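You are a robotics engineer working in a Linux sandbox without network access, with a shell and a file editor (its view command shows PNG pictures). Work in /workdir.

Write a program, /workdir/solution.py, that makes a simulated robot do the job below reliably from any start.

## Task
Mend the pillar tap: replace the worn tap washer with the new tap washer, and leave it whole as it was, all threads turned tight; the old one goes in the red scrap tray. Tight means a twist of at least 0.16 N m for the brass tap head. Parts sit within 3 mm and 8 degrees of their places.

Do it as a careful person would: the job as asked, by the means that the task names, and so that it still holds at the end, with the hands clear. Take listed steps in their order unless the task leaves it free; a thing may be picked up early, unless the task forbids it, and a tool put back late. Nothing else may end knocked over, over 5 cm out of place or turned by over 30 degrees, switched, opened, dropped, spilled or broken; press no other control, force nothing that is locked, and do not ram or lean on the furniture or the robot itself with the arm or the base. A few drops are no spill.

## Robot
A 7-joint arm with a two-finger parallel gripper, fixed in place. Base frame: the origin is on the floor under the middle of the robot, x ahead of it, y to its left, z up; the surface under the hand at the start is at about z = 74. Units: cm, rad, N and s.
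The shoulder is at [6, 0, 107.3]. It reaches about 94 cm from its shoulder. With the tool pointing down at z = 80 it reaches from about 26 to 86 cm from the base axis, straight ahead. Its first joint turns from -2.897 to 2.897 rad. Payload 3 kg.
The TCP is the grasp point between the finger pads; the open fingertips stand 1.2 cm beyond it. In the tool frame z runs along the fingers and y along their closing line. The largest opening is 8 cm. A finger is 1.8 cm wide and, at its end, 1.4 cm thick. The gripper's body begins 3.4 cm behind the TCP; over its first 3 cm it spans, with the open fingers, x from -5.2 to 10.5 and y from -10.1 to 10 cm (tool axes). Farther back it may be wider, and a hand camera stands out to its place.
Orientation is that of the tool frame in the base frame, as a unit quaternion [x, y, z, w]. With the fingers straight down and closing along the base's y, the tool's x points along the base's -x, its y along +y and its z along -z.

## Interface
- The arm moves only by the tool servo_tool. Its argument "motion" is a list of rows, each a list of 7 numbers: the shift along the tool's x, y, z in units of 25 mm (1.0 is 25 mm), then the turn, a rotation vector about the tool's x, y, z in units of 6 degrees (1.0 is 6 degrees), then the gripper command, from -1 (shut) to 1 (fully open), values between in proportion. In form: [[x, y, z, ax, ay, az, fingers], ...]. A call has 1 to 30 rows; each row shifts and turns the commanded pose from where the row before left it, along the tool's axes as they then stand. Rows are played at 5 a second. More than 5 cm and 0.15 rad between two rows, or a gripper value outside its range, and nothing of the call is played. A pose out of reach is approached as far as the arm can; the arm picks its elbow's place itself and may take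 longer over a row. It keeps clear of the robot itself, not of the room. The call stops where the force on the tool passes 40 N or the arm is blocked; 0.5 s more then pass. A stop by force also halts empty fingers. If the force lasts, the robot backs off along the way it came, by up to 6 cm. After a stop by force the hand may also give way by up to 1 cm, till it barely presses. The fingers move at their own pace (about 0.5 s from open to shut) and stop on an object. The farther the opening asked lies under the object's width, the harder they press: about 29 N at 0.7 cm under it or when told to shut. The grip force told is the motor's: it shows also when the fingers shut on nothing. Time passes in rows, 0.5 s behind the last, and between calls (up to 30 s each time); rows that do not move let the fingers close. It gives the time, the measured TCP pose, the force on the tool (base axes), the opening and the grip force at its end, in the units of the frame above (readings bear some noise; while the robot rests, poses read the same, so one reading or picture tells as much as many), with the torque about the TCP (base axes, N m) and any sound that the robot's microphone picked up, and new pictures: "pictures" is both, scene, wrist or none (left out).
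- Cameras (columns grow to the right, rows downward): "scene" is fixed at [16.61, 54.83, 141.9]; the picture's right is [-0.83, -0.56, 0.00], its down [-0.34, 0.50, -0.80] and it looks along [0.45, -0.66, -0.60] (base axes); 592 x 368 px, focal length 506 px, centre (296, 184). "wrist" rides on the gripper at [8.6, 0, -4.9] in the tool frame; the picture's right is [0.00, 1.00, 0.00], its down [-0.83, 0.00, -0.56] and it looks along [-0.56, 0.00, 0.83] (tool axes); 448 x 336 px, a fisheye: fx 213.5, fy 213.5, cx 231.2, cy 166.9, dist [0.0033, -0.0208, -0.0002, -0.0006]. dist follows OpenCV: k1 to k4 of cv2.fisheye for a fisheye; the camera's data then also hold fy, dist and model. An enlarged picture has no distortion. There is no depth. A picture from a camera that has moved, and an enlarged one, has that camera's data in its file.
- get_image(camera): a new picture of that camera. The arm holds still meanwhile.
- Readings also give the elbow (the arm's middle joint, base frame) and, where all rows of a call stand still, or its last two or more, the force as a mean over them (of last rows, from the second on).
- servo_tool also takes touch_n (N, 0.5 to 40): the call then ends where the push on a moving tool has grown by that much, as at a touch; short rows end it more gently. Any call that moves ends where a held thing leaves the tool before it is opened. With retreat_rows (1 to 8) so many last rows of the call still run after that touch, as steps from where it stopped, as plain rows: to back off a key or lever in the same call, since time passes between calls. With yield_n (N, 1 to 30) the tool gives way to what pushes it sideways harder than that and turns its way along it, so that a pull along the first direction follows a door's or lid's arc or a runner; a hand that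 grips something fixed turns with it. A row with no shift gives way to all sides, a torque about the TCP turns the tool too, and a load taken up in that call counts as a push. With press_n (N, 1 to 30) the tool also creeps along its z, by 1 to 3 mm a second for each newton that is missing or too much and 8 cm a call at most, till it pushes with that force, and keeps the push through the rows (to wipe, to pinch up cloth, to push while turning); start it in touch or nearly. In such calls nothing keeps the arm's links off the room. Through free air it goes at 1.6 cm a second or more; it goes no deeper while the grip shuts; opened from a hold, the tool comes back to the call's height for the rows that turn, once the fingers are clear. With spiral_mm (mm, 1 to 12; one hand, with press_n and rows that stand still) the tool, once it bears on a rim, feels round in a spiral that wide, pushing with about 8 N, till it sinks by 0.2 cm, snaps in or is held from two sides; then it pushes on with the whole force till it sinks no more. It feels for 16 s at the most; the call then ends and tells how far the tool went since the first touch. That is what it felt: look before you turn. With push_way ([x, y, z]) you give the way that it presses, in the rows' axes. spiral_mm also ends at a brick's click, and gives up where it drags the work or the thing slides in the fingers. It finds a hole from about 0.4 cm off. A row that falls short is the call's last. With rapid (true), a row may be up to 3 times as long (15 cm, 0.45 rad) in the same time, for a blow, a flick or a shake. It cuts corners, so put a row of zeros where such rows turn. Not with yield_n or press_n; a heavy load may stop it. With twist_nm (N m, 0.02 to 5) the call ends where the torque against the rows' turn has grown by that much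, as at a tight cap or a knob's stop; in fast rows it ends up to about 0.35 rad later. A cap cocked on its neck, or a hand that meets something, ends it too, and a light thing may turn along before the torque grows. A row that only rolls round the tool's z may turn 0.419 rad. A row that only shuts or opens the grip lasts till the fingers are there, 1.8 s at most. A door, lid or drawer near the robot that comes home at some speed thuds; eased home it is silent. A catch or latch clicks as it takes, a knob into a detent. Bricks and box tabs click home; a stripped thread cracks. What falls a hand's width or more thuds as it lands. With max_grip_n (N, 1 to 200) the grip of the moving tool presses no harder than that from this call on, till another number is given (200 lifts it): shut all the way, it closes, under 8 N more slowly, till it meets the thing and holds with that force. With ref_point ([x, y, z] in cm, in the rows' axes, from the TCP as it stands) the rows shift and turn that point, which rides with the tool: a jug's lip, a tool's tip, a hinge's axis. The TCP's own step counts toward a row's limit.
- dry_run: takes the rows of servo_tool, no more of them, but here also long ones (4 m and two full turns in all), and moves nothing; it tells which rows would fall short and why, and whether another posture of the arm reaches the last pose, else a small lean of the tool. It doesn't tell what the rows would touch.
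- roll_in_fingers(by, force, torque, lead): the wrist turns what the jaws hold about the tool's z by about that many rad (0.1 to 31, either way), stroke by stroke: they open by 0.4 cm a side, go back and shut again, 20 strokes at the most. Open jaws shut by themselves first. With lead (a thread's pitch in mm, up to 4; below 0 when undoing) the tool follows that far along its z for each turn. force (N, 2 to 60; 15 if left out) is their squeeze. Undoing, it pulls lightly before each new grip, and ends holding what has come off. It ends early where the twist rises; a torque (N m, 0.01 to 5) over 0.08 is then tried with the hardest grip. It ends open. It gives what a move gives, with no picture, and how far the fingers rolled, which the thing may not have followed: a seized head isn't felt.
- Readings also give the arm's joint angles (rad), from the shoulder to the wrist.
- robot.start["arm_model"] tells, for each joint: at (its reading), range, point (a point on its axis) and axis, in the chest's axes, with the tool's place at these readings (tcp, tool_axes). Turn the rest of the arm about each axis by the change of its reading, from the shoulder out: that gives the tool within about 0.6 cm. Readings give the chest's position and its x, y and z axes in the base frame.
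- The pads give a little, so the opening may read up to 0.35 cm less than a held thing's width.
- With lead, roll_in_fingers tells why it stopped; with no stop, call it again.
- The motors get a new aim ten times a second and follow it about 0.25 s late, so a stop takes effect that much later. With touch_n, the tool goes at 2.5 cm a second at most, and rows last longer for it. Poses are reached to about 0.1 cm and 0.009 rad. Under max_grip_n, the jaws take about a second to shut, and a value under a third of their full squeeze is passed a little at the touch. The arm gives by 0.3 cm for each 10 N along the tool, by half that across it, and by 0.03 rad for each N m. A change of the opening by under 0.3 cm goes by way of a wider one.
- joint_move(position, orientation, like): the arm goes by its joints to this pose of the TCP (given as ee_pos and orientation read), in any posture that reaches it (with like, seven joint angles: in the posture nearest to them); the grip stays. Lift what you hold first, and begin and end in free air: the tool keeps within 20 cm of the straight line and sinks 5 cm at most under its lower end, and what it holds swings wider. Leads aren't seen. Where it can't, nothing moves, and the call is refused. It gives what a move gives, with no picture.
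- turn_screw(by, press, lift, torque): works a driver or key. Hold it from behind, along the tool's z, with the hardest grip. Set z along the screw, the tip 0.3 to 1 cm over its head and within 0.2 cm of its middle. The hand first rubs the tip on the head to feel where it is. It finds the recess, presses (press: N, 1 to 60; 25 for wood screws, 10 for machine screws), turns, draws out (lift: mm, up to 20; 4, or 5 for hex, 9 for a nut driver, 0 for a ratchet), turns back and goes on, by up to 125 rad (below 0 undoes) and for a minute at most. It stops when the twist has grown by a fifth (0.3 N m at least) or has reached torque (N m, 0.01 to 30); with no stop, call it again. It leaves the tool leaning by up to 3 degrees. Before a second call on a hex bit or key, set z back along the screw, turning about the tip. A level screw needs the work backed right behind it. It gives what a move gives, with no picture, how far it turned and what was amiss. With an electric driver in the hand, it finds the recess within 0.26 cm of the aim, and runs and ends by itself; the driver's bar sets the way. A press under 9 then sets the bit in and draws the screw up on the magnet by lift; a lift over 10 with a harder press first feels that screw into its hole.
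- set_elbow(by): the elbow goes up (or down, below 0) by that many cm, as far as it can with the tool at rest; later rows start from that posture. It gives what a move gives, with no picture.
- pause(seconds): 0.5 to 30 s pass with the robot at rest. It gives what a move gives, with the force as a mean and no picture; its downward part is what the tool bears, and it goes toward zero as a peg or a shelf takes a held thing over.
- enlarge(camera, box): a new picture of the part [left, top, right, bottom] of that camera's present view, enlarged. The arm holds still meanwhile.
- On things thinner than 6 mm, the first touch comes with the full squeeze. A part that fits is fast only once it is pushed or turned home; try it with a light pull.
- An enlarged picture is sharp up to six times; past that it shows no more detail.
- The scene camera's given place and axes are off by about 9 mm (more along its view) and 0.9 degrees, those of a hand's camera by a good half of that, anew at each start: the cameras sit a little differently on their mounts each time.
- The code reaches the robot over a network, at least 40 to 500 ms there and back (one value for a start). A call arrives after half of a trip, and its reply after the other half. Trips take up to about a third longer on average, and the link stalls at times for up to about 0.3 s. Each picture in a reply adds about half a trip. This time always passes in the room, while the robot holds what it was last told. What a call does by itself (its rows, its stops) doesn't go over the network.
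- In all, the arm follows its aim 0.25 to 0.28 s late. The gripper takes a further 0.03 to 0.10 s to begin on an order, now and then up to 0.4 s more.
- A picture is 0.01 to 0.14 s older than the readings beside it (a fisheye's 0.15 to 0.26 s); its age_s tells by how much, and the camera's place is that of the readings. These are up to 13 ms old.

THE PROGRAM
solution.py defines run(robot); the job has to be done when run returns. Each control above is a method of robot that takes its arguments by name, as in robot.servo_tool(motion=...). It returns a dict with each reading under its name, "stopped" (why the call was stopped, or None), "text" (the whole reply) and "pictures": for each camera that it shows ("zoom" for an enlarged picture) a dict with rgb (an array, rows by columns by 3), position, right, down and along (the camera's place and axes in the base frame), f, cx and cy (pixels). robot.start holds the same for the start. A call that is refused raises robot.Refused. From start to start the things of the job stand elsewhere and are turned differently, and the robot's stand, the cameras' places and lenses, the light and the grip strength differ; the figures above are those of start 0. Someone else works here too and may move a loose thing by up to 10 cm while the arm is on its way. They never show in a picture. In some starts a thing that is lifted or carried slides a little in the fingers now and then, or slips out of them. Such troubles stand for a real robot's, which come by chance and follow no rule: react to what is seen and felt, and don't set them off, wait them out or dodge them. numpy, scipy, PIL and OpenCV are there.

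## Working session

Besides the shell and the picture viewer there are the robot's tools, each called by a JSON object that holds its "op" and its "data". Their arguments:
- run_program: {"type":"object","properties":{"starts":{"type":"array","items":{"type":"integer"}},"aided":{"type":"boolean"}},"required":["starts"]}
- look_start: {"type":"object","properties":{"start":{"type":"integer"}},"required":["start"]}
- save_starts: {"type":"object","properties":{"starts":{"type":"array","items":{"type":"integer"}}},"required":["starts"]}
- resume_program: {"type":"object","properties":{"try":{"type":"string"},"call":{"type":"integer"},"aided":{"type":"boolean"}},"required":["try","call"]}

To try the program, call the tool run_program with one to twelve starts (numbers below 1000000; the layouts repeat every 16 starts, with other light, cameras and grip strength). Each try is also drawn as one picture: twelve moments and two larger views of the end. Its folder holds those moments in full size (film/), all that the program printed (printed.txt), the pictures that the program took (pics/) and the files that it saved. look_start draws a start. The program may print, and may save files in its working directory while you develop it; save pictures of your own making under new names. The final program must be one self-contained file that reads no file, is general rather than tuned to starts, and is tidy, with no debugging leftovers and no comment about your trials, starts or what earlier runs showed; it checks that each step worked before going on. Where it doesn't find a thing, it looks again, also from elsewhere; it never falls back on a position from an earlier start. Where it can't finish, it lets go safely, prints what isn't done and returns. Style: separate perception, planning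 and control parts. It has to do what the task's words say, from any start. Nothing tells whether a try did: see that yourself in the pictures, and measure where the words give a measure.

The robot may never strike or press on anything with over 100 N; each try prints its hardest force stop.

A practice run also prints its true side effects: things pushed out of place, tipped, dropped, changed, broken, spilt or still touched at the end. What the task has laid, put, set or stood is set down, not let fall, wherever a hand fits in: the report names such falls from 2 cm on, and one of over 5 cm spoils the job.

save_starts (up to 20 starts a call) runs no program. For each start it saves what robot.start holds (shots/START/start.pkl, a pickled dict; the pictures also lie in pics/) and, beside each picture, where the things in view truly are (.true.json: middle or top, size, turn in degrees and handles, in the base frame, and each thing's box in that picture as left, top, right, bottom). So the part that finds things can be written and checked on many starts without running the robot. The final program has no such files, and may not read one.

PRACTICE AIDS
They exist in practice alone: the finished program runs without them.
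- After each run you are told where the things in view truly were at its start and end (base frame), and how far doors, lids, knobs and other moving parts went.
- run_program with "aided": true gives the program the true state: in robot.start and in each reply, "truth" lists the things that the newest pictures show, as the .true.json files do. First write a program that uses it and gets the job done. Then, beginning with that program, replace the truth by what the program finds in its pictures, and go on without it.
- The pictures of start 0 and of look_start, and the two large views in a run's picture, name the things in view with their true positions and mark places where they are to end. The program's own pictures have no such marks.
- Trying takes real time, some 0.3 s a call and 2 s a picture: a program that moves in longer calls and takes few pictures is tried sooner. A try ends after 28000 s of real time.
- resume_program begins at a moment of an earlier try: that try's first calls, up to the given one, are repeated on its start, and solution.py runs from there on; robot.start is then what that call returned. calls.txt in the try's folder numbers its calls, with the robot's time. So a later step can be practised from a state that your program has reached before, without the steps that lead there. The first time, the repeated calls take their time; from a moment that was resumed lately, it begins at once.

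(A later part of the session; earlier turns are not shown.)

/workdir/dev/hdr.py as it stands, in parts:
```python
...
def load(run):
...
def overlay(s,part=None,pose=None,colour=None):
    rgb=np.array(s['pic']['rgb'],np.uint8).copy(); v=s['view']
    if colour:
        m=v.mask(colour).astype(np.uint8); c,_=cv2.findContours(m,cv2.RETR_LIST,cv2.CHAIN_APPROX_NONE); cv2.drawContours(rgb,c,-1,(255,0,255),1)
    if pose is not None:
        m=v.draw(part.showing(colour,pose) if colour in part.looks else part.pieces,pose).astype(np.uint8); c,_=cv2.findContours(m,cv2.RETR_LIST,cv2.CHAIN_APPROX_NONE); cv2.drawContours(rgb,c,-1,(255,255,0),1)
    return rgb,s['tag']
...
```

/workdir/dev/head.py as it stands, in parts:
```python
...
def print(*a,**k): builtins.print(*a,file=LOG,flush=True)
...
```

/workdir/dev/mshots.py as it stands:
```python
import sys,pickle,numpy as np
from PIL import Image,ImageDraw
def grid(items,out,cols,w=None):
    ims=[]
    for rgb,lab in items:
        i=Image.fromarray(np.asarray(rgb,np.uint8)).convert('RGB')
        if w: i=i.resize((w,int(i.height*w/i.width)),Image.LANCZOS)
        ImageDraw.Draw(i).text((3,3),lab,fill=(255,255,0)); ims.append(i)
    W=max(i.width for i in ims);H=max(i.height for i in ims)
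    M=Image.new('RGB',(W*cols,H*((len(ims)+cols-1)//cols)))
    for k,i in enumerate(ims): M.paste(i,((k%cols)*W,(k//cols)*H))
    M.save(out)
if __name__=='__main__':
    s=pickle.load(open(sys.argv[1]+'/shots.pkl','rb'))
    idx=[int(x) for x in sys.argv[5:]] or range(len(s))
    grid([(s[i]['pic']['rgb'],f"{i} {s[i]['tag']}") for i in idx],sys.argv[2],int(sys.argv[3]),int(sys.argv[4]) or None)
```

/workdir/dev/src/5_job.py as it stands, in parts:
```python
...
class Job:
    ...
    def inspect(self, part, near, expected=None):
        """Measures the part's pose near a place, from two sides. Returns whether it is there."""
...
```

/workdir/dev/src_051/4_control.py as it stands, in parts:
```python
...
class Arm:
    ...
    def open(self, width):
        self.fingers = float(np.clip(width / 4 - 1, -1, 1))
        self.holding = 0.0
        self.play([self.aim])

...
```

```bash
cd /workdir && cat dev/src/3_planning.py dev/src/4_control.py
```

```text
# ======================================================================== planning

REACH = (33.0, 83.0)     # from the base's axis, at the table
SHOULDER = np.array([6.0, 0.0, 107.3])
ARM_LENGTH, WRIST_OFFSET, HAND_LENGTH = 71.7, 8.8, 20.7
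LOOK_HEIGHT = 13.0       # of the tool over the table
HIGH = 32.0              # clear of the leaflets
STEEP = 1.9              # the slope of a leaflet's face
PITCHES = np.array([-34, -25, -15, 0, 15, 23, 30, 40, 50]) * DEG    # as far as the hand can lean at the table

# These show the cap from all sides and in all parts of the picture; they close in as its place gets surer.
STATIONS = [(0, 0, 14, 80, 0, 0), (3, 5, 10, 40, 0, 0), (-3, 0, 8, 0, 18, 0), (0, 0, 7, 0, -20, 0),
            (0, 0, 5, 0, 0, 20), (0, 0, 5, -40, 0, -20), (0, 0, 3, -80, 0, 0), (0, 0, 2, 0, 0, 0),
            (0, 0, 3, 80, 0, 0), (0, 0, 3, 160, 0, 0)]


def open_width(width):
    return min(8.0, width + 1.4)


def box_distance(boxes, points):
    if not len(points):
        return np.inf
    outside = np.maximum(np.maximum(boxes[:, :1] - points, points - boxes[:, 1:]), 0)
    return np.sqrt((outside ** 2).sum(2).min())


def lowest_corner(boxes, tool):
    up = tool.axes[2]
    return tool.z + np.minimum(boxes[:, 0] * up, boxes[:, 1] * up).sum(1).min()


def within_reach(point, spare=0.5):
    """The nearest place on the same level that the tool gets to with the fingers down."""
    point = at_height(point * max(1, REACH[0] / gap(point, 0)), point[2])
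    rise = point[2] + HAND_LENGTH - SHOULDER[2]
    limit = WRIST_OFFSET + np.sqrt(ARM_LENGTH ** 2 - rise ** 2) - spare
    return at_height(SHOULDER + (point - SHOULDER) * min(1, limit / gap(point, SHOULDER)), point[2])


def raised(tool, z, spare=0.5):
    """The tool at a greater height, drawn in if it would be out of reach there."""
    return Pose(within_reach(at_height(tool.position, z), spare), tool.axes) if z > tool.z else tool


def wrist_allows(tool):
    way = bearing(tool.position)
    return WRIST_RANGE[0] <= tool_angles(tool)[0] - way <= WRIST_RANGE[1] and tool.axes[:, 2] @ heading(way) < 0.45


def survey_poses(point, table):
    """High poses from which the hand's camera sees the table round a point."""
    way = bearing(point)
    return [tool_pose(within_reach(at_height(point - back * heading(way), table + HIGH), 6), way + turn * DEG)
            for back, turn in ((16, 0), (3, -80), (3, 80))]


def calibration_pose(cap, ahead, left, up, yaw, pitch, roll):
    """The tool's pose at one of the stations round the cap, drawn in if the arm would have to stretch for it."""
    yaw = bearing(cap) + yaw * DEG
    tool = tool_pose(standing(cap, yaw).place([ahead, left, up]), yaw, pitch * DEG, roll * DEG)
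    under_wrist = tool.place([0, 0, -HAND_LENGTH]) - HAND_LENGTH * UP
    return tool.shifted(within_reach(under_wrist, 2.0) - under_wrist)


def screwed(pose, angle):
    """A pose on the tap's axis, carried along the thread; a positive angle undoes."""
    return pose.turned(angle * UP).shifted(THREAD_PITCH * angle / (2 * np.pi) * UP)


def nearest_turn(part, pose, yaw):
    """The same pose of an upright part, with the one of its like turns that is nearest to a yaw."""
    return pose @ standing([0, 0, 0], part.symmetry * np.round(wrapped(yaw - pose.yaw) / part.symmetry))


def askew(part, pose, home):
    return abs(wrapped(pose.yaw - home.yaw, part.symmetry)) > 6.5 * DEG


def tool_at(part, pose):
    """The tool at a part's proper grip, its yaw being the part's."""
    return pose @ tool_pose(part.grip_height * UP, 0)


def best_pitch(part, grip):
    """How far from steady a held part can be put on a table (under 1: it stands), and the tool's pitch for that."""
    options = [(9.0, 0.0)]
    for pitch in np.arange(-50, 81, 2.5) * DEG:
        tool = tool_pose([0, 0, 0], 0, pitch)
        held = tool @ grip
        ground = part.heights(held).min()
        if lowest_corner(HAND, tool) > ground + 0.5 and lowest_corner(finger_boxes(2.0), tool) > ground - 0.2:
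            fault = held.tilt / part.steady if held.tilt < part.steady else 2 + abs(held.tilt - part.fallen[0])
            options.append((fault, pitch))
    return min(options)


@dataclass
class Grasp:
    tool: Pose
    opening: float
    width: float = None      # at which the fingers should stop; None where the part turns as they shut


def proper_grasp(part, pose):
    return Grasp(tool_at(part, pose), open_width(part.grip_width), part.grip_width)


class Bench:
    """What stands where on the table, and the room that this leaves the hand."""

    def __init__(self, tap, views):
        self.tap = tap                    # at the table under its axis, x along the spout
        self.table = tap.z
        self.tray = None
        self.parts = {part: standing(tap.position + part.seat * UP) for part in (WORN, HEAD, HANDLE)}
        for view in views:
            self.tray = find_tray(view, self.table) or self.tray
        self.spares = [at_height(place, self.table) for view in views
                       for place in likely_places(NEW, view, self.table, self.near_tap, self.screens(NEW))
                       if view.shows("table", place - UP + ring(3.0)).mean() > 0.6]
        if self.spares:
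            self.parts[NEW] = standing(max(self.spares, key=lambda place: (gap(self.spares, place) < 2).sum()))
        self.map_clutter(views)

    def map_clutter(self, views):
        """Takes whatever else covers the table to rise steeply behind its near edge, as a leaflet does."""
        cells = np.array([self.tap.position + ring(radius, corners=240) for radius in np.arange(1.0, 55.0)])
        flat = cells.reshape(-1, 3)
        known = self.over_board(flat, 1.5) | self.over_tray(flat, 2.0)
        if NEW in self.parts:
            known |= gap(flat, self.parts[NEW].position) < 3
        self.covered = ~(bare_table(views, flat) | known).reshape(cells.shape[:2])
        depth = np.zeros(self.covered.shape)
        for index in range(1, len(depth)):
            depth[index] = (depth[index - 1] + 1) * self.covered[index]
        self.clutter = (cells + np.minimum(STEEP * depth - 1, 27)[..., None] * UP)[self.covered]

    def near_tap(self, points):
        return gap(points, self.tap.position) < 35

    def is_open(self, points):
        """For each point, whether no stranger stood there at first."""
        rings, spokes = self.covered.shape
        offset = (points - self.tap.position).T
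        radius = np.hypot(*offset[:2]).round().astype(int)
        spoke = np.round(bearing(offset) * spokes / (2 * np.pi)).astype(int) % spokes
        fringed = cv2.dilate(self.covered.astype(np.uint8), np.ones((3, 3))) > 0
        free = ~fringed[np.clip(radius - 1, 0, rings - 1), spoke] & (radius < rings)
        return np.any([free] + [gap(points, spare) < 2.5 for spare in self.spares], axis=0)

    def over_board(self, points, margin=0.0):
        along, across, _ = self.tap.local(points).T
        lengthwise = (along > BOARD_ALONG[0] - margin) & (along < BOARD_ALONG[1] + margin)
        return lengthwise & (abs(across) < BOARD_ACROSS + margin)

    def over_tray(self, points, margin=0.0):
        if self.tray is None:
            return np.zeros(np.shape(points)[:-1], bool)
        return (np.abs(self.tray.local(points))[..., :2] < TRAY_SIZE[:2] / 2 + margin).all(-1)

    def in_tap(self, point):
        return gap(point, self.tap.position) < 3 and point[2] > self.table + 6.5

    def on_tap(self, part, pose):
        return self.in_tap(pose.place(part.middle))

    def grounds(self, part, point):
        """The places at or under a point on which a part may rest."""
        if self.in_tap(point):
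            return [self.tap.position + (part.seat + rise) * UP for rise in (0, 0.8, 1.7)]
        heights = [TRAY_FLOOR if self.over_tray(point) else 0] + [BOARD_TOP] * int(self.over_board(point, 2.0))
        return [at_height(point, self.table + height) for height in heights]

    def screens(self, part, point=None):
        """Convex pieces that may hide a part or be taken for it. In the tap, the wall mirrors the washers."""
        if point is not None and self.in_tap(point):
            fixed = [lathe((1.45, WORN.seat), (1.45, RIM_TOP))] if part.sole else []
            others = [other for other, pose in self.parts.items() if not self.on_tap(other, pose)]
        else:
            fixed, others = TAP_BODY, self.parts
        return [self.tap.place(piece) for piece in fixed] + [
            self.parts[other].place(piece) for other in others if other is not part for piece in other.pieces]

    def suspects(self, part, view, near, most_doubt):
        """Places at which a view may show a part, by its colour or as a small thing; the likeliest first.

        A place is doubted as it lies far from where the part was lost, and as strangers or the colour surround it.
        """
        screens = self.screens(part)
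        places = likely_places(part, view, self.table, self.is_open, screens)
        screens.append(self.tap.place(lattice(BOARD_ALONG, [-BOARD_ACROSS, BOARD_ACROSS], [0, BOARD_TOP])))
        if self.tray is not None:
            screens.append(self.tray.place(lattice([-0.5, 0.5], [-0.5, 0.5], [0, 1]) * TRAY_SIZE))
        places += small_things(view, self.table, self.is_open, screens)
        rings = [place + ring(part.size + 1) for place in places]
        doubts = [gap(place, near) + 60 * np.mean(view.shows(part.colour, around) | ~self.is_open(around))
                  for place, around in zip(places, rings)]
        return best_first((-doubt, place) for doubt, place in zip(doubts, places)
                          if doubt < most_doubt and gap(place, within_reach(place)) < 12)

    def obstacles(self, without=None, give=0.0):
        """Points on all that stands on the table; the loose clutter is taken to give way by so much."""
        clutter = self.clutter - STEEP * give * UP
        column = lathe(*[(2.1, z) for z in np.linspace(BOARD_TOP, RIM_TOP, 8)], corners=12)
        spout = lattice(np.arange(3.0, 9.5), [-0.9, 0, 0.9], [6.0, 7.5, 8.7])
        bend = lattice(np.arange(5.0, 9.5), [-0.6, 0.6], [9.7])
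        board = lattice(np.arange(BOARD_ALONG[0], BOARD_ALONG[1] + 0.1), np.arange(-BOARD_ACROSS, BOARD_ACROSS + 0.1),
                        [BOARD_TOP])
        points = [clutter[clutter[:, 2] > self.table - 1.5], self.tap.place(np.vstack([column, spout, bend, board]))]
        points += [pose.place(part.points) for part, pose in self.parts.items() if part is not without]
        if self.tray is not None:
            top = lattice(np.linspace(-0.5, 0.5, 21), np.linspace(-0.5, 0.5, 17), [0.5, 1.0])
            points.append(self.tray.place(top[np.abs(top[:, :2]).max(1) > 0.49] * TRAY_SIZE))
        return np.vstack(points)

    def room(self, tool, boxes, obstacles):
        """The least distance from some boxes that ride with the tool to the table and the obstacles."""
        near = obstacles[gap(obstacles, tool.position) < 26]
        return min(box_distance(boxes, tool.local(near)), lowest_corner(boxes, tool) - self.table)

    def ease(self, tool, opening, obstacles):
        """How freely the hand comes down to a pose; None where it doesn't fit."""
        if not wrist_allows(tool) or lowest_corner(HAND, tool) < self.table + 0.25:
            return None
        near = obstacles[gap(obstacles, tool.position) < 30]
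        body = fingers = np.inf
        for rise in (0, 2, 5, 9):
            points = tool.shifted(rise * UP).local(near)
            body = min(body, box_distance(HAND, points))
            fingers = min(fingers, box_distance(finger_boxes(opening), points))
            if body < 0.3 or fingers < 0.1:
                return None
        yaw, pitch, _ = tool_angles(tool)
        turn = yaw - bearing(tool.position)     # a leaning hand is easiest across the line of the arm
        strain = 0.15 * abs(turn - 20 * DEG) + abs(pitch) * (0.5 + abs(turn - 90 * DEG))
        return min(body, 3.0) + 2 * min(fingers, 1.0) - strain

    def route(self, start, goal, opening, load=None):
        """Up, across and down, with the hand and its load (points in the tool's frame) clear of all."""
        boxes = np.vstack([HAND, finger_boxes(opening)])
        if load is not None:
            boxes = np.vstack([boxes, [[load.min(0), load.max(0)]]])
        obstacles = self.obstacles()
        z = max(start.z, goal.z)
        while z < self.table + HIGH:
            across = between(raised(start, z), raised(goal, z), 2.0, 0.2)
            at_ends = min(self.room(raised(end, z), boxes, obstacles) for end in (start, goal))
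            if min(self.room(pose, boxes, obstacles) for pose in across) > np.clip(at_ends - 0.3, 0.5, 1.5):
                break
            z += 1.5
        return [raised(start, z), raised(goal, z), goal]

    def viewpoints(self, point):
        """Two poses with room for the hand that show a point from different sides, nothing in between."""
        obstacles = self.obstacles()
        screens = obstacles[(gap(obstacles, point) < 15) & (obstacles[:, 2] > point[2] + 1.5)]
        boxes = np.vstack([HAND, finger_boxes(8.0, 0.0)])
        options = []
        for turn in np.arange(-90, 181, 30) * DEG:
            yaw = bearing(point) + turn
            z = max(self.table + LOOK_HEIGHT, point[2] + 4.5)
            tool = tool_pose(within_reach(at_height(point - 2 * heading(yaw), z), 2.0), yaw)
            while tool.z < self.table + HIGH and self.room(tool, boxes, obstacles) < 1.2:
                tool = raised(tool, tool.z + 2, 2.0)
            sight = point + np.linspace(0.1, 0.9, 12)[:, None] * (tool.place([8.6, 0, -4.9]) - point)
            view = np.linalg.norm(screens[:, None] - sight, axis=2).min(initial=3.5)
            options.append((view - 0.1 * tool.z - 0.2 * abs(turn - 20 * DEG), turn, tool))
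        pairs = [pair for pair in itertools.combinations(options, 2) if 80 * DEG < pair[1][1] - pair[0][1] < 160 * DEG]
        return [tool for _, _, tool in max(pairs, key=lambda pair: pair[0][0] + pair[1][0])]

    def free_spots(self, near):
        """Places to put a part down, the best first: close by, in easy reach and well away from everything else."""
        obstacles = self.obstacles()
        spots = self.tap.position + lattice(np.arange(-36, 37, 2.0), np.arange(-36, 37, 2.0), [0])
        spots = spots[(gap(spots, 0) > REACH[0] + 4) & (gap(spots, 0) < REACH[1] - 5)]
        space = np.array([gap(obstacles, spot).min() for spot in spots])
        costs = gap(spots, near) + 5 * np.maximum(11 - space, 0) + 0.7 * np.maximum(abs(gap(spots, 0) - 55) - 8, 0)
        return spots[np.argsort(costs)][space[np.argsort(costs)] > 5]

    def grasps(self, part, pose, goal=None):
        """The proper grips of an upright part, the best first. The wrist must also suit the part's goal."""
        obstacles = self.obstacles(part)
        options = []
        for spin in np.arange(0, 2 * np.pi - 0.01, part.symmetry):
            turn = standing([0, 0, 0], spin)
            grasp = proper_grasp(part, pose @ turn)
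            ease = self.ease(grasp.tool, grasp.opening, obstacles) if pose.tilt < 15 * DEG else None
            if ease is not None and (goal is None or wrist_allows(tool_at(part, goal @ turn))):
                options.append((ease, grasp))
        return best_first(options)

    def over_ground(self, tool, skin):
        """The tool, raised till the fingertips clear what a part lies on or in."""
        ground = max(self.table + RIM_TOP * self.in_tap(skin.mean(0)), skin[:, 2].min())
        return tool.shifted(max(0, ground + 0.15 - lowest_corner(finger_boxes(0.0), tool)) * UP)

    def pinches(self, part, pose):
        """Other grips, for a part that has fallen or stands in a corner; first those that let it be stood up."""
        obstacles = self.obstacles(part)
        skin = pose.place(part.skin)
        options = []
        for rod in part.rods:
            points = pose.place(rod.points)
            along = points[-1] - points[0]
            step = np.pi if gap(along, 0) > 0.3 * np.linalg.norm(along) else 15 * DEG
            opening = open_width(rod.width)
            boxes = np.vstack([HAND, finger_boxes(opening, rod.width + 0.4)])
            for point, turn, pitch in itertools.product(points, np.arange(0, 2 * np.pi - 0.01, step), PITCHES):
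                tool = self.over_ground(tool_pose(point, bearing(along) + turn, pitch), skin)
                ease = self.ease(tool, opening, obstacles) if box_distance(boxes, tool.local(skin)) > 0.12 else None
                if ease is not None:
                    fault, _ = best_pitch(part, tool.inverse() @ pose)
                    score = ease - 5 * min(fault, 2) - 0.3 * gap(point, points[0])
                    options.append((score, Grasp(tool, opening, rod.width)))
        return best_first(options)

    def grabs(self, part, pose, give=0.0):
        """Grips round the middle of a part from any side, which only serve to get it out of a corner."""
        obstacles = self.obstacles(part, give)
        skin = pose.place(part.skin)
        options = []
        for yaw, pitch in itertools.product(np.arange(0, 360, 7.5) * DEG, np.arange(-30, 46, 7.5) * DEG):
            tool = self.over_ground(tool_pose(pose.place(part.balance * UP), yaw, pitch), skin)
            ahead, across, _ = standing(tool.position, yaw).local(skin).T
            passed = across[abs(ahead) < 1.3 + 3 * abs(np.sin(pitch))]
            tool = tool.shifted((passed.min() + passed.max()) / 2 * heading(yaw + np.pi / 2))
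            opening = open_width(np.ptp(passed))
            ease = self.ease(tool, opening, obstacles) if box_distance(HAND, tool.local(skin)) > 0.3 else None
            if ease is not None:
                options.append((ease - 0.5 * opening, Grasp(tool, opening)))
        return best_first(options)

    def set_downs(self, part, grip, width, spot, pitch=None):
        """Tool poses that stand a held part on a spot, or put it there at a given pitch; the best first.

        A part that can't be stood from this grip is laid across the line of the arm, where the next grip can.
        """
        obstacles = self.obstacles()
        fault, pitch = best_pitch(part, grip) if pitch is None else (0, pitch)
        options = []
        for turn in (np.arange(-90, 181, 15) if fault < 1 else np.array([75, 90, 105])) * DEG:
            tool = tool_pose(spot, bearing(spot) + turn, pitch)
            held = tool @ grip
            tool = tool.shifted(at_height(spot - held.place(part.middle), spot[2] - part.heights(held).min()))
            ease = self.ease(tool, open_width(width), obstacles)
            if ease is not None:
                options.append((ease, tool))
        return best_first(options)


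# ========================================================================= control

class Mishap(Exception):
    """Something went wrong that another try may put right."""
    weight = 1


class Impasse(Mishap):
    """A whole search, for a thing or for a grip, has found nothing; that is seldom worth repeating."""
    weight = 9


class Arm:
    """Moves the hand by rows of servo_tool, and keeps track of the pose that it was told."""
    STRAIGHT = 0.47          # the elbow joint's angle in the stretched arm

    def __init__(self, robot):
        self.robot = robot
        self.reading = robot.start
        self.aim = self.pose
        self.fingers = 1.0
        self.holding = 0.0       # the width of what is held

    @property
    def pose(self):
        return Pose(self.reading["ee_pos"], Rotation.from_quat(self.reading["orientation"]).as_matrix())

    @property
    def width(self):
        return self.reading["width"]

    def rows(self, poses):
        rows = []
        for before, after in zip([self.aim] + poses, poses):
            step = before.inverse() @ after
            turn = Rotation.from_matrix(step.axes).as_rotvec()
            rows.append(np.r_[step.position / 2.5, turn / (6 * DEG), self.fingers].tolist())
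        return rows

    def play(self, poses, **options):
        """One call. Returns why it was stopped, if it was."""
        self.reading = self.robot.servo_tool(motion=self.rows(poses), **options)
        stop = self.reading["stopped"] or ""
        elsewhere = stop or "press_n" in options or "out of reach" in self.reading["text"]
        self.aim = self.pose if elsewhere else poses[-1]
        self.check_hold()
        return stop

    def rest(self, seconds=0.5):
        self.reading = self.robot.pause(seconds=seconds)
        self.check_hold()

    def check_hold(self):
        if not self.holding:
            return
        if self.width < 0.3 or "left the tool" in (self.reading["stopped"] or ""):
            self.holding = 0.0
            raise Mishap("the part slipped out of the fingers")
        if abs(self.width - self.holding) > 0.25:
            self.holding = self.width
            raise Mishap("the part slid in the fingers")

    def move(self, goal, pace=4.0, turn=0.13, **guards):
        """Goes to a pose. Returns False where one of the guards (touch_n, twist_nm) ended the move."""
        for _ in range(8):
            poses = between(self.aim, goal, pace, turn)
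            stop = self.play(poses[:30], **guards)
            if not stop and len(poses) <= 30:
                return True
            if stop and "left the tool" not in stop:
                if guards:
                    return False
                break
        raise Mishap(f"the arm was held up ({stop or 'out of reach'})")

    def mind_elbow(self):
        """Puts right an elbow that has gone past straight or swung far out. Returns whether it had to."""
        joints = list(self.reading["joint angles"])
        if joints[3] < self.STRAIGHT - 0.05:
            joints[3] = self.STRAIGHT + 1.0
            self.robot.joint_move(position=self.reading["ee_pos"], orientation=self.reading["orientation"], like=joints)
        elif abs(joints[2]) < 0.9 or self.pose.tilt < 170 * DEG:     # a leaning hand may need the elbow out
            return False
        self.reading = self.robot.set_elbow(by=40)
        self.aim = self.pose
        self.check_hold()
        return True

    def reaches(self, route):
        poses = [pose for start, goal in zip([self.aim] + route, route) for pose in between(start, goal, 30, 1.0)]
        return "short" not in self.robot.dry_run(motion=self.rows(poses))["text"]

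    def comes_down_to(self, tool):
        return self.reaches([tool.shifted(8 * UP), tool])

    def settle(self, goal):
        """Creeps to a pose in free air, and takes up what the joints' friction leaves over."""
        self.move(goal, pace=0.5)
        for _ in range(3):
            miss = goal.position - self.pose.position
            twist = Rotation.from_matrix(goal.axes @ self.pose.axes.T).as_rotvec()
            if np.linalg.norm(miss) < 0.07 and np.linalg.norm(twist) < 0.012:
                break
            self.aim = goal.shifted(-0.6 * miss).turned(-0.6 * twist)
            self.move(goal)

    def press(self, force, seconds=5, **options):
        """Pushes along the fingers, giving way to the side."""
        self.play([self.aim] * int(5 * seconds), press_n=force, **(options or {"yield_n": 1}))

    def open(self, width):
        self.fingers = float(np.clip(width / 4 - 1, -1, 1))
        self.holding = 0.0
        self.play([self.aim])

    def close(self, squeeze):
        self.fingers = -1.0
        self.play([self.aim] * 3, max_grip_n=squeeze)
        self.holding = self.width if self.width > 0.3 else 0.0


class Eyes:
    """Takes pictures and hands them out as views."""

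    def __init__(self, robot, arm):
        self.robot, self.arm = robot, arm
        self.lens = robot.start["pictures"]["wrist"]
        self.on_tool = arm.pose.inverse() @ told_pose(self.lens)
        self.hues = {name: table_hue(picture["rgb"]) for name, picture in robot.start["pictures"].items()}
        self.mounts = {name: Pose([0, 0, 0]) for name in self.hues}

    def view(self, picture, camera):
        view = View(picture, self.hues[camera], self.mounts[camera])
        if camera == "wrist":
            view.mark_hand(self.arm.pose, self.arm.width)
        return view

    def overview(self, camera="wrist"):
        return self.view(self.robot.get_image(camera=camera)["pictures"][camera], camera)

    def close_up(self, point, radius):
        self.arm.rest()
        camera = Camera(self.lens, self.arm.pose @ self.on_tool @ self.mounts["wrist"])
        size = np.array(np.shape(self.lens["rgb"])[1::-1]) - 1
        half = np.clip(radius * camera.scale(point), 37, size[1] / 2 - 1)
        middle = np.clip(camera.project(point), half, size - half)
        box = np.r_[middle - half, middle + half].round().astype(int).tolist()
        return self.view(self.robot.enlarge(camera="wrist", box=box)["pictures"]["zoom"], "wrist")
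```

```bash
cd /workdir && grep -n -E "^(EST|SAY|STEP|GRIP|FETCH|SET|TAKE)" runs/054_start10/log.txt | head -40 | cut -c1-200; cat dev/hdr.py; cat dev/tail.py
```

```text
1:STEP put the worn washer in the scrap tray POINT call=240 t=386.6
6:ESTs worn washer at call 249 [25.06 40.59 77.32] err=[-0.11 -0.   -0.08] tilt=178.9/180 dyaw=-0.4 match=0.89 0.7s
37:ESTs worn washer at call 287 [21.29 47.24 77.36] err=[-0.09 -0.04 -0.04] tilt=178.9/180 dyaw=-2.0 match=0.89 0.7s
69:ESTw worn washer at call 326 None  match=0.00 0.3s
70:ESTs worn washer at call 326 None  match=0.53 0.4s
78:ESTs worn washer at call 340 None  match=0.57 0.2s
85:ESTs worn washer at call 352 None  match=0.30 0.2s
92:ESTs worn washer at call 364 None  match=0.15 0.2s
100:ESTs worn washer at call 378 None  match=0.43 0.2s
107:ESTs worn washer at call 391 None  match=0.20 0.2s
108:SAY While trying to put the worn washer in the scrap tray: the worn washer isn't in sight
109:STEP put the worn washer in the scrap tray POINT call=391 t=671.8
115:ESTw worn washer at call 401 None  match=0.00 0.4s
116:ESTs worn washer at call 401 None  match=0.55 0.5s
124:ESTs worn washer at call 415 None  match=0.57 0.2s
130:ESTs worn washer at call 425 None  match=0.48 0.2s
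136:ESTs worn washer at call 435 None  match=0.28 0.2s
148:ESTs worn washer at call 457 None  match=0.42 0.2s
156:ESTs worn washer at call 471 None  match=0.19 0.2s
157:SAY While trying to put the worn washer in the scrap tray: the worn washer isn't in sight
158:STEP put the worn washer in the scrap tray POINT call=471 t=840.3
164:ESTw worn washer at call 481 None  match=0.00 0.4s
165:ESTs worn washer at call 481 None  match=0.53 0.4s
174:ESTs worn washer at call 497 None  match=0.57 0.2s
180:ESTs worn washer at call 507 None  match=0.48 0.2s
186:ESTs worn washer at call 517 None  match=0.26 0.2s
193:ESTs worn washer at call 529 None  match=0.17 0.2s
203:ESTs worn washer at call 548 None  match=0.21 0.2s
204:SAY While trying to put the worn washer in the scrap tray: the worn washer isn't in sight
205:STEP put the worn washer in the scrap tray POINT call=548 t=1003.3
207:SAY Not done: put the worn washer in the scrap tray; put the new washer in; screw the head in tight; push the handle on; see that the worn washer is still in the tray
import sys,pickle,glob,numpy as np
sys.path.insert(0,'/workdir/dev')
exec(''.join(open(f).read() for f in sorted(glob.glob('/workdir/dev/src/[1-3]_*.py'))))
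from mshots import grid
np.set_printoptions(precision=2, suppress=True, linewidth=220)
NAMES = {HANDLE: ('cross handle', 45), HEAD: ('brass tap head', 90), WORN: ('worn tap washer', 0), NEW: ('new tap washer', 0)}
def load(run):
    d=sorted(glob.glob(f'/workdir/runs/{run}*'),key=len)[0]
    S=pickle.load(open(d+'/shots.pkl','rb')); P=pickle.load(open(d+'/points.pkl','rb'))[-1]
    for s in S:
        cam='scene' if 'scene' in s['tag'] else 'wrist'
        s['view']=View(s['pic'],P['hues'][cam],Pose(*P['mount']) if cam=='wrist' else Pose([0,0,0]))
        s['call']=int(s['tag'].split()[0])
        if s.get('p') is not None: s['tool']=Pose(s['p'],Rotation.from_quat(s['q']).as_matrix())
    for s in S:
        if 'tool' in s and 'scene' not in s['tag']: s['view'].mark_hand(s['tool'],s.get('w',0.0))
    return S,P
def overlay(s,part=None,pose=None,colour=None):
    rgb=np.array(s['pic']['rgb'],np.uint8).copy(); v=s['view']
    if colour:
        m=v.mask(colour).astype(np.uint8); c,_=cv2.findContours(m,cv2.RETR_LIST,cv2.CHAIN_APPROX_NONE); cv2.drawContours(rgb,c,-1,(255,0,255),1)
    if pose is not None:
        m=v.draw(part.showing(colour,pose) if colour in part.looks else part.pieces,pose).astype(np.uint8); c,_=cv2.findContours(m,cv2.RETR_LIST,cv2.CHAIN_APPROX_NONE); cv2.drawContours(rgb,c,-1,(255,255,0),1)
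    return rgb,s['tag']
def bench_of(P):
    b=Bench.__new__(Bench); N={p.name:p for p in NAMES}; Q=lambda p: None if p is None else Pose(*p)
    b.tap=Q(P['tap']); b.table=b.tap.z; b.tray=Q(P['tray']); b.parts={N[k]:Q(v) for k,v in P['parts'].items()}; b.clutter=P['clutter'].astype(float); b.spares=P.get('spares',[])
    if 'covered' in P: b.covered=P['covered']
    else:
        c=np.zeros((54,240),bool); o=b.clutter-b.tap.position
        c[np.hypot(o[:,0],o[:,1]).round().astype(int)-1,np.round(np.arctan2(o[:,1],o[:,0])*240/2/np.pi).astype(int)%240]=True; b.covered=c
    return b
def outline(rgb,mask,col):
    c,_=cv2.findContours(mask.astype(np.uint8),cv2.RETR_LIST,cv2.CHAIN_APPROX_NONE); cv2.drawContours(rgb,c,-1,col,1); return rgb
import json
from PIL import Image
def pics(run,kind='',lo=0,hi=10**6):
    d=glob.glob(f'/workdir/runs/{run}*')[0]; out=[]
    for f in sorted(glob.glob(d+'/pics/*.png'),key=lambda f:int(f.split('/')[-1].split('_')[0])):
        n=int(f.split('/')[-1].split('_')[0])
        if kind in f.split('/')[-1] and lo<=n<=hi:
            p=json.load(open(f[:-3]+'json')); p['rgb']=np.array(Image.open(f).convert('RGB')); p['n']=n; out.append(p)
    return out
def plain(run):
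    """views (by picture number), mount and bench of a run without logging"""
    ps=pics(run); d=glob.glob(f'/workdir/runs/{run}*')[0]
    kind={int(f.split('/')[-1].split('_')[0]):f.split('_')[-1][:-4] for f in glob.glob(d+'/pics/*.png')}
    w=[p for p in ps if 'dist' in p]; hue=table_hue(w[0]['rgb']); I=Pose([0,0,0])
    V={p['n']:View(p,hue,I) for p in ps if 'dist' in p or kind[p['n']]=='zoom'}
    for p in ps:
        if p['n'] in V and ('dist' in p or kind[p['n']]=='zoom'): V[p['n']].rgb=p['rgb']
    ns=sorted(V); iz=[i for i,n in enumerate(ns) if V[n].fisheye is None][0]
    views=[V[n] for n in ns[iz-3:iz]]; cap=find_cap(views); S=[]
    for n in ns[iz:iz+10]:
        px=cap_pixel(V[n],at_height(cap,89.15))
        if px is not None: S.append((V[n],px))
    m,cap,mis=calibrate(S,cap); m,cap,mis=calibrate(S,cap)
    for v in V.values(): v.remount(m)
    foot=cap-CAP_TOP*UP; views=[V[ns[1]]]+views
    return V,m,Bench(standing(foot,find_spout(views,foot)),views),views
ON_TOOL=None
def tool_of(v,run_on_tool): return v.told@run_on_tool.inverse()


# ------------------------------------------------------------------ dev only
import builtins, pickle, time, traceback, base64
np.set_printoptions(precision=2, suppress=True, linewidth=220)
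LOG = open('log.txt', 'w')
MAXCALLS = 1100; TRUTH = {}; SHOTS = []; CALLS = [0]
NAMES = {HANDLE: ('cross handle', 45), HEAD: ('brass tap head', 90), WORN: ('worn tap washer', 0), NEW: ('new tap washer', 0)}
def log(*a): builtins.print(*a, file=LOG, flush=True)
SAID = set()
def print(*a):
    log('SAY', *a)
    t = ' '.join(map(str, a))
    if t[:90] not in SAID: SAID.add(t[:90]); builtins.print(t[:130])
class Spy:
    def __init__(s, r): s.r = r; s.last = s.start = r.start; s.Refused = r.Refused
    def __getattr__(s, name):
        def call(**k):
            CALLS[0] += 1
            if CALLS[0] > MAXCALLS: raise RuntimeError('too many calls')
            l = getattr(s.r, name)(**k)
            if l.get('ee_pos') is not None: s.last = l
            for t in l.get('truth', []):
                if 'centre' in t: TRUTH[t['name']] = t
            for c, p in (l.get('pictures') or {}).items():
                SHOTS.append(dict(pic=p, tag=f'{CALLS[0]} {c}', K=dict(TRUTH), w=s.last['width'], p=s.last['ee_pos'], q=s.last['orientation']))
            opts = {a: b for a, b in k.items() if a != 'motion'}
            if name == 'servo_tool':
                P = Pose(l['ee_pos'], Rotation.from_quat(l['orientation']).as_matrix())
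                heard = [x for x in l['text'].split('\n') if x.startswith('heard')]
                log(f"  {CALLS[0]} n={len(k['motion'])} {opts or ''} p={P.position} a={(tool_angles(P)/DEG).round(1)} F={l['force']} Tz={l['wrist_torque'][2]} w={l['width']} g={l['finger_force']} q={np.array(l['joint angles'])} e={l['elbow'][2]}" + ' OOR' * ('out of reach' in l['text']), (l['stopped'] or '')[:70], *heard)
            elif name == 'dry_run': log(f"  {CALLS[0]} dry", l['text'][:400].replace('\n', ' | '))
            return l
        return call
def against(part, pose):
    t = TRUTH.get(NAMES[part][0])
    if pose is None or t is None: return ''
    return f"err={pose.place(part.middle) - t['centre']} tilt={pose.tilt/DEG:.1f}/{t['tilt']} dyaw={wrapped(pose.yaw - (t['yaw'] + NAMES[part][1]) * DEG, part.symmetry)/DEG:.1f}"
def wrap(owner, name, after):
    f = owner[name] if isinstance(owner, dict) else getattr(owner, name)
    def g(*a, **k):
        t0 = time.process_time(); r = f(*a, **k); after(r, time.process_time() - t0, *a); return r
    owner.__setitem__(name, g) if isinstance(owner, dict) else setattr(owner, name, g)
class LM(list):
    def __getitem__(s, i): v = max(s, default=0); s.clear(); return v
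LASTMATCH = LM()
wrap(Outlines, 'match', lambda r, t, *a: LASTMATCH.append(r))
_still = Job.check_still
def still(job, *a):
    try: _still(job, *a)
    finally: m = LASTMATCH[0]; m and log(f'  still {m:.2f}')
Job.check_still = still
_grasp = Job.grasp
def grasp(job, part, pose, g):
    if g.width != part.grip_width or g.tool.tilt < 3: log('PINCH' if g.width else f'GRAB open {g.opening:.1f}', part.name, 'at', pose.local(g.tool.position), 'angles', tool_angles(g.tool) / DEG, 'then', np.array(best_pitch(part, g.tool.inverse() @ pose)) / [1, DEG])
    _grasp(job, part, pose, g)
Job.grasp = grasp
wrap(globals(), 'upright_handle', lambda r, t, *a: r and log(f'ESTc handle at call {CALLS[0]}', r.position, against(HANDLE, r), f'match=1.00 {t:.1f}s'))
for _n in ('track_pose', 'search_pose', 'washer_in_bore'): wrap(globals(), _n, lambda r, t, part, *a, _n=_n: log(f'EST{_n[0]} {part.name} at call {CALLS[0]}', None if r is None else r.position, against(part, r), f'match={LASTMATCH[0]:.2f} {t:.1f}s'))
def _grip(r, t, part, view, tool, grip):
    log(f'GRIP {part.name} at call {CALLS[0]}', None if r is None else f"shift={r.place(part.middle) - grip.place(part.middle)} swing={Rotation.from_matrix(r.axes @ grip.axes.T).as_rotvec()/DEG}", 'new', r and against(part, tool @ r), 'old', against(part, tool @ grip), f'match={LASTMATCH[0]:.2f} {t:.1f}s')
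wrap(globals(), 'estimate_grip', _grip)
wrap(globals(), 'calibrate', lambda r, t, s, c: log('CAL', len(s), r[0].position, Rotation.from_matrix(r[0].axes).as_rotvec() / DEG, 'cap', r[1], 'true', TRUTH.get('cross handle', {}).get('centre'), f'misfit {r[2]:.3f}'))
def pack(job):
    P = lambda p: None if p is None else (p.position, p.axes)
    b = job.bench
    return dict(call=CALLS[0], aim=P(job.arm.aim), fingers=job.arm.fingers, holding=job.arm.holding, hues=job.eyes.hues, mount=P(job.eyes.mounts['wrist']), on_tool=P(job.eyes.on_tool),
                lens={k: (v if k != 'rgb' else None) for k, v in job.eyes.lens.items()}, homes={k.name: P(v) for k, v in job.homes.items()}, lost={k.name: v for k, v in job.lost.items()},
                held=job.held and job.held.name, grip=P(job.grip), tap=P(b.tap), tray=P(b.tray), parts={k.name: P(v) for k, v in b.parts.items()}, covered=b.covered, spares=b.spares, clutter=b.clutter.astype(np.float16))
def unpack(robot, s):
    P = lambda p: None if p is None else Pose(*p); N = {p.name: p for p in NAMES}
    job = Job.__new__(Job); job.troubles = (Mishap, robot.Refused); CALLS[0] = s['call']
    job.arm = a = Arm.__new__(Arm); a.robot = robot; a.reading = robot.start; a.aim = P(s['aim']); a.fingers = s['fingers']; a.holding = s['holding'] and robot.start['width']
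    job.eyes = e = Eyes.__new__(Eyes); e.robot, e.arm = robot, a; e.lens = dict(s['lens'], rgb=np.zeros((336, 448, 3))); e.on_tool = P(s['on_tool']); e.hues = s['hues']; e.mounts = dict(scene=Pose([0, 0, 0]), wrist=P(s['mount']))
    job.bench = b = Bench.__new__(Bench); b.tap = P(s['tap']); b.table = b.tap.z; b.tray = P(s['tray']); b.parts = {N[k]: P(v) for k, v in s['parts'].items()}; b.spares = s.get('spares', []); b.covered = s['covered'] if 'covered' in s else cover(b, s); b.clutter = s['clutter'].astype(float)
    job.homes = {N[k]: P(v) for k, v in s['homes'].items()}; job.lost = {N[k]: v for k, v in s['lost'].items()}; job.held = s['held'] and N[s['held']]; job.grip = P(s['grip'])
    for k, v in vars(FRESH).items():
        if k[0] != '_': vars(job).setdefault(k, v)
    return job
class FRESH: foiled = []; doubted = []; lean = None; dropped = set(); rethreads = 0
def cover(b, s):
    c = np.zeros((54, 240), bool); o = s['clutter'].astype(float) - b.tap.position
    c[np.hypot(o[:, 0], o[:, 1]).round().astype(int) - 1, np.round(np.arctan2(o[:, 1], o[:, 0]) * 240 / 2 / np.pi).astype(int) % 240] = True
    return c
POINTS = []; SKIP = []
_empty = Job.empty_hand; _persist = Job.persist; STEP = ['']
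def persist(job, name, step):
    if SKIP:
        if name != SKIP[0]: return True
        SKIP.clear()
    STEP[0] = name; return _persist(job, name, step)
def empty_hand(job):
    if job.bench is not None:
        POINTS.append(dict(pack(job), step=STEP[0])); log(f'STEP {STEP[0]} POINT call={CALLS[0]} t={job.arm.reading["t"]}')
    _empty(job)
Job.persist = persist; Job.empty_hand = empty_hand
STATE = None; EXPERIMENT = None
def run(robot):
    spy = Spy(robot)
    try:
        if STATE:
            s = pickle.loads(base64.b64decode(STATE)); job = unpack(spy, s); SKIP.append(s['step'])
        else: job = Job(spy)
        EXPERIMENT(job) if EXPERIMENT else job.run()
    except Exception:
        log(traceback.format_exc()); print(traceback.format_exc()[-150:])
    pickle.dump(POINTS, open('points.pkl', 'wb')); pickle.dump(SHOTS, open('shots.pkl', 'wb'))
```

```bash
cd /workdir && cat dev/mshots.py | head -30; sed -n 56,72p runs/054_start10/log.txt | cut -c1-170; cat > tmp/a1.py <<'E'
exec(open('/workdir/dev/hdr.py').read())
S,P=load('054_start10')
ss=[s for s in S if 305<=s['call']<=330]
print([s['tag'] for s in ss])
grid([overlay(s,colour='verdigris') for s in ss],'/workdir/tmp/a1.png') if False else None
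import inspect; print(inspect.signature(grid))
E
python tmp/a1.py
```

```text
import sys,pickle,numpy as np
from PIL import Image,ImageDraw
def grid(items,out,cols,w=None):
    ims=[]
    for rgb,lab in items:
        i=Image.fromarray(np.asarray(rgb,np.uint8)).convert('RGB')
        if w: i=i.resize((w,int(i.height*w/i.width)),Image.LANCZOS)
        ImageDraw.Draw(i).text((3,3),lab,fill=(255,255,0)); ims.append(i)
    W=max(i.width for i in ims);H=max(i.height for i in ims)
    M=Image.new('RGB',(W*cols,H*((len(ims)+cols-1)//cols)))
    for k,i in enumerate(ims): M.paste(i,((k%cols)*W,(k//cols)*H))
    M.save(out)
if __name__=='__main__':
    s=pickle.load(open(sys.argv[1]+'/shots.pkl','rb'))
    idx=[int(x) for x in sys.argv[5:]] or range(len(s))
    grid([(s[i]['pic']['rgb'],f"{i} {s[i]['tag']}") for i in idx],sys.argv[2],int(sys.argv[3]),int(sys.argv[4]) or None)
  308 n=15  p=[53.82 39.63 87.19] a=[51.1 -0.3  0. ] F=[0.0, -0.1, -0.3] Tz=0.02 w=2.22 g=18.0 q=[ 0.46  0.49  0.24  1.95 -0.17  0.72 -0.09] e=131.4 
  309 n=3  p=[53.83 39.65 80.54] a=[51.4 -0.3  0. ] F=[0.0, -0.3, 0.4] Tz=0.01 w=2.22 g=17.9 q=[ 0.48  0.63  0.21  1.93 -0.22  0.6  -0.07] e=127.99 
  310 dry every row is in reach
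  312 n=1  p=[53.86 39.63 79.47] a=[51.4 -0.3  0. ] F=[0.1, 0.1, -0.5] Tz=-0.03 w=2.22 g=16.9 q=[ 0.48  0.65  0.21  1.92 -0.22  0.59 -0.06] e=127.44 
  313 n=24 {'touch_n': 2.5} p=[53.82 39.68 76.73] a=[51.4 -0.3  0. ] F=[0.1, 0.0, 0.6] Tz=0.05 w=2.22 g=17.4 q=[ 0.5   0.71  0.19  1.9  -0.24  0.55 -0.05] e=126.2 stopped
  314 n=1  p=[53.82 39.68 76.73] a=[51.4 -0.3  0. ] F=[0.6, -0.5, 0.0] Tz=0.01 w=3.59 g=0.1 q=[ 0.5   0.71  0.19  1.9  -0.24  0.55 -0.05] e=126.2 
  315 n=3  p=[53.75 39.61 80.31] a=[51.4 -0.3  0. ] F=[0.3, 0.5, 0.5] Tz=-0.02 w=3.59 g=0.0 q=[ 0.48  0.63  0.21  1.93 -0.22  0.6  -0.07] e=128.1 
  316 n=2  p=[53.8  39.66 86.89] a=[51.4 -0.2  0.2] F=[0.3, 0.6, 0.1] Tz=-0.02 w=3.59 g=0.0 q=[ 0.46  0.5   0.25  1.95 -0.18  0.71 -0.09] e=130.82 
  317 n=15  p=[52.64 41.23 87.01] a=[-53.7   0.1  -0.1] F=[-0.1, 0.4, 0.0] Tz=0.0 w=3.59 g=0.0 q=[ 0.79  0.49 -0.07  1.94  0.05  0.71  1.63] e=131.46 
  318 n=1  p=[52.61 41.25 87.02] a=[-53.6   0.1  -0.1] F=[0.3, 0.0, 0.1] Tz=0.0 w=7.98 g=0.0 q=[ 0.79  0.49 -0.07  1.94  0.05  0.71  1.62] e=131.33 
  320 n=1  p=[52.58 41.22 89.33] a=[-53.6   0.    0. ] F=[-0.5, -0.5, -1.1] Tz=0.02 w=7.98 g=0.0 q=[ 0.79  0.45 -0.07  1.94  0.04  0.76  1.63] e=132.51 
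  321 n=10  p=[49.43 56.61 89.41] a=[18.3 -0.1 -0.4] F=[-1.1, 0.6, -0.5] Tz=0.02 w=7.98 g=0.1 q=[ 0.78  0.71  0.18  1.5  -0.15  0.95  0.68] e=125.83 
  324 n=13  p=[51.99 55.31 89.46] a=[108.2   0.3  -0.2] F=[-0.9, -0.3, 0.9] Tz=0.0 w=7.98 g=0.1 q=[ 0.54  0.78  0.44  1.46 -0.37  0.99 -0.81] e=124.68 
ESTw worn washer at call 326 None  match=0.00 0.3s
ESTs worn washer at call 326 None  match=0.53 0.4s
  327 n=5  p=[ 51.88  55.4  105.91] a=[108.    0.3  -0.1] F=[0.7, 0.3, -1.0] Tz=0.04 w=7.98 g=0.2 q=[ 0.54  0.62  0.49  1.28 -0.29  1.31 -0.86] e=128.75 
  328 n=10  p=[ 40.89  30.09 106.04] a=[36.3 -0.  -0.3] F=[0.4, -0.3, -0.6] Tz=0.0 w=7.98 g=0.0 q=[ 0.32 -0.27  0.38  2.37  0.11  1.02 -0.01] e=139.66 
['306 wrist', '311 wrist', '319 wrist', '323 zoom', '326 zoom', '329 wrist']
(items, out, cols, w=None)
```

```bash
cd /workdir && cat > tmp/a1.py <<'E'
exec(open('/workdir/dev/hdr.py').read())
S,P=load('054_start10')
ss=[s for s in S if 305<=s['call']<=330]
grid([overlay(s,colour='verdigris') for s in ss],'/workdir/tmp/a1.png',3,448)
E
python tmp/a1.py
```

```text
(no output)
```

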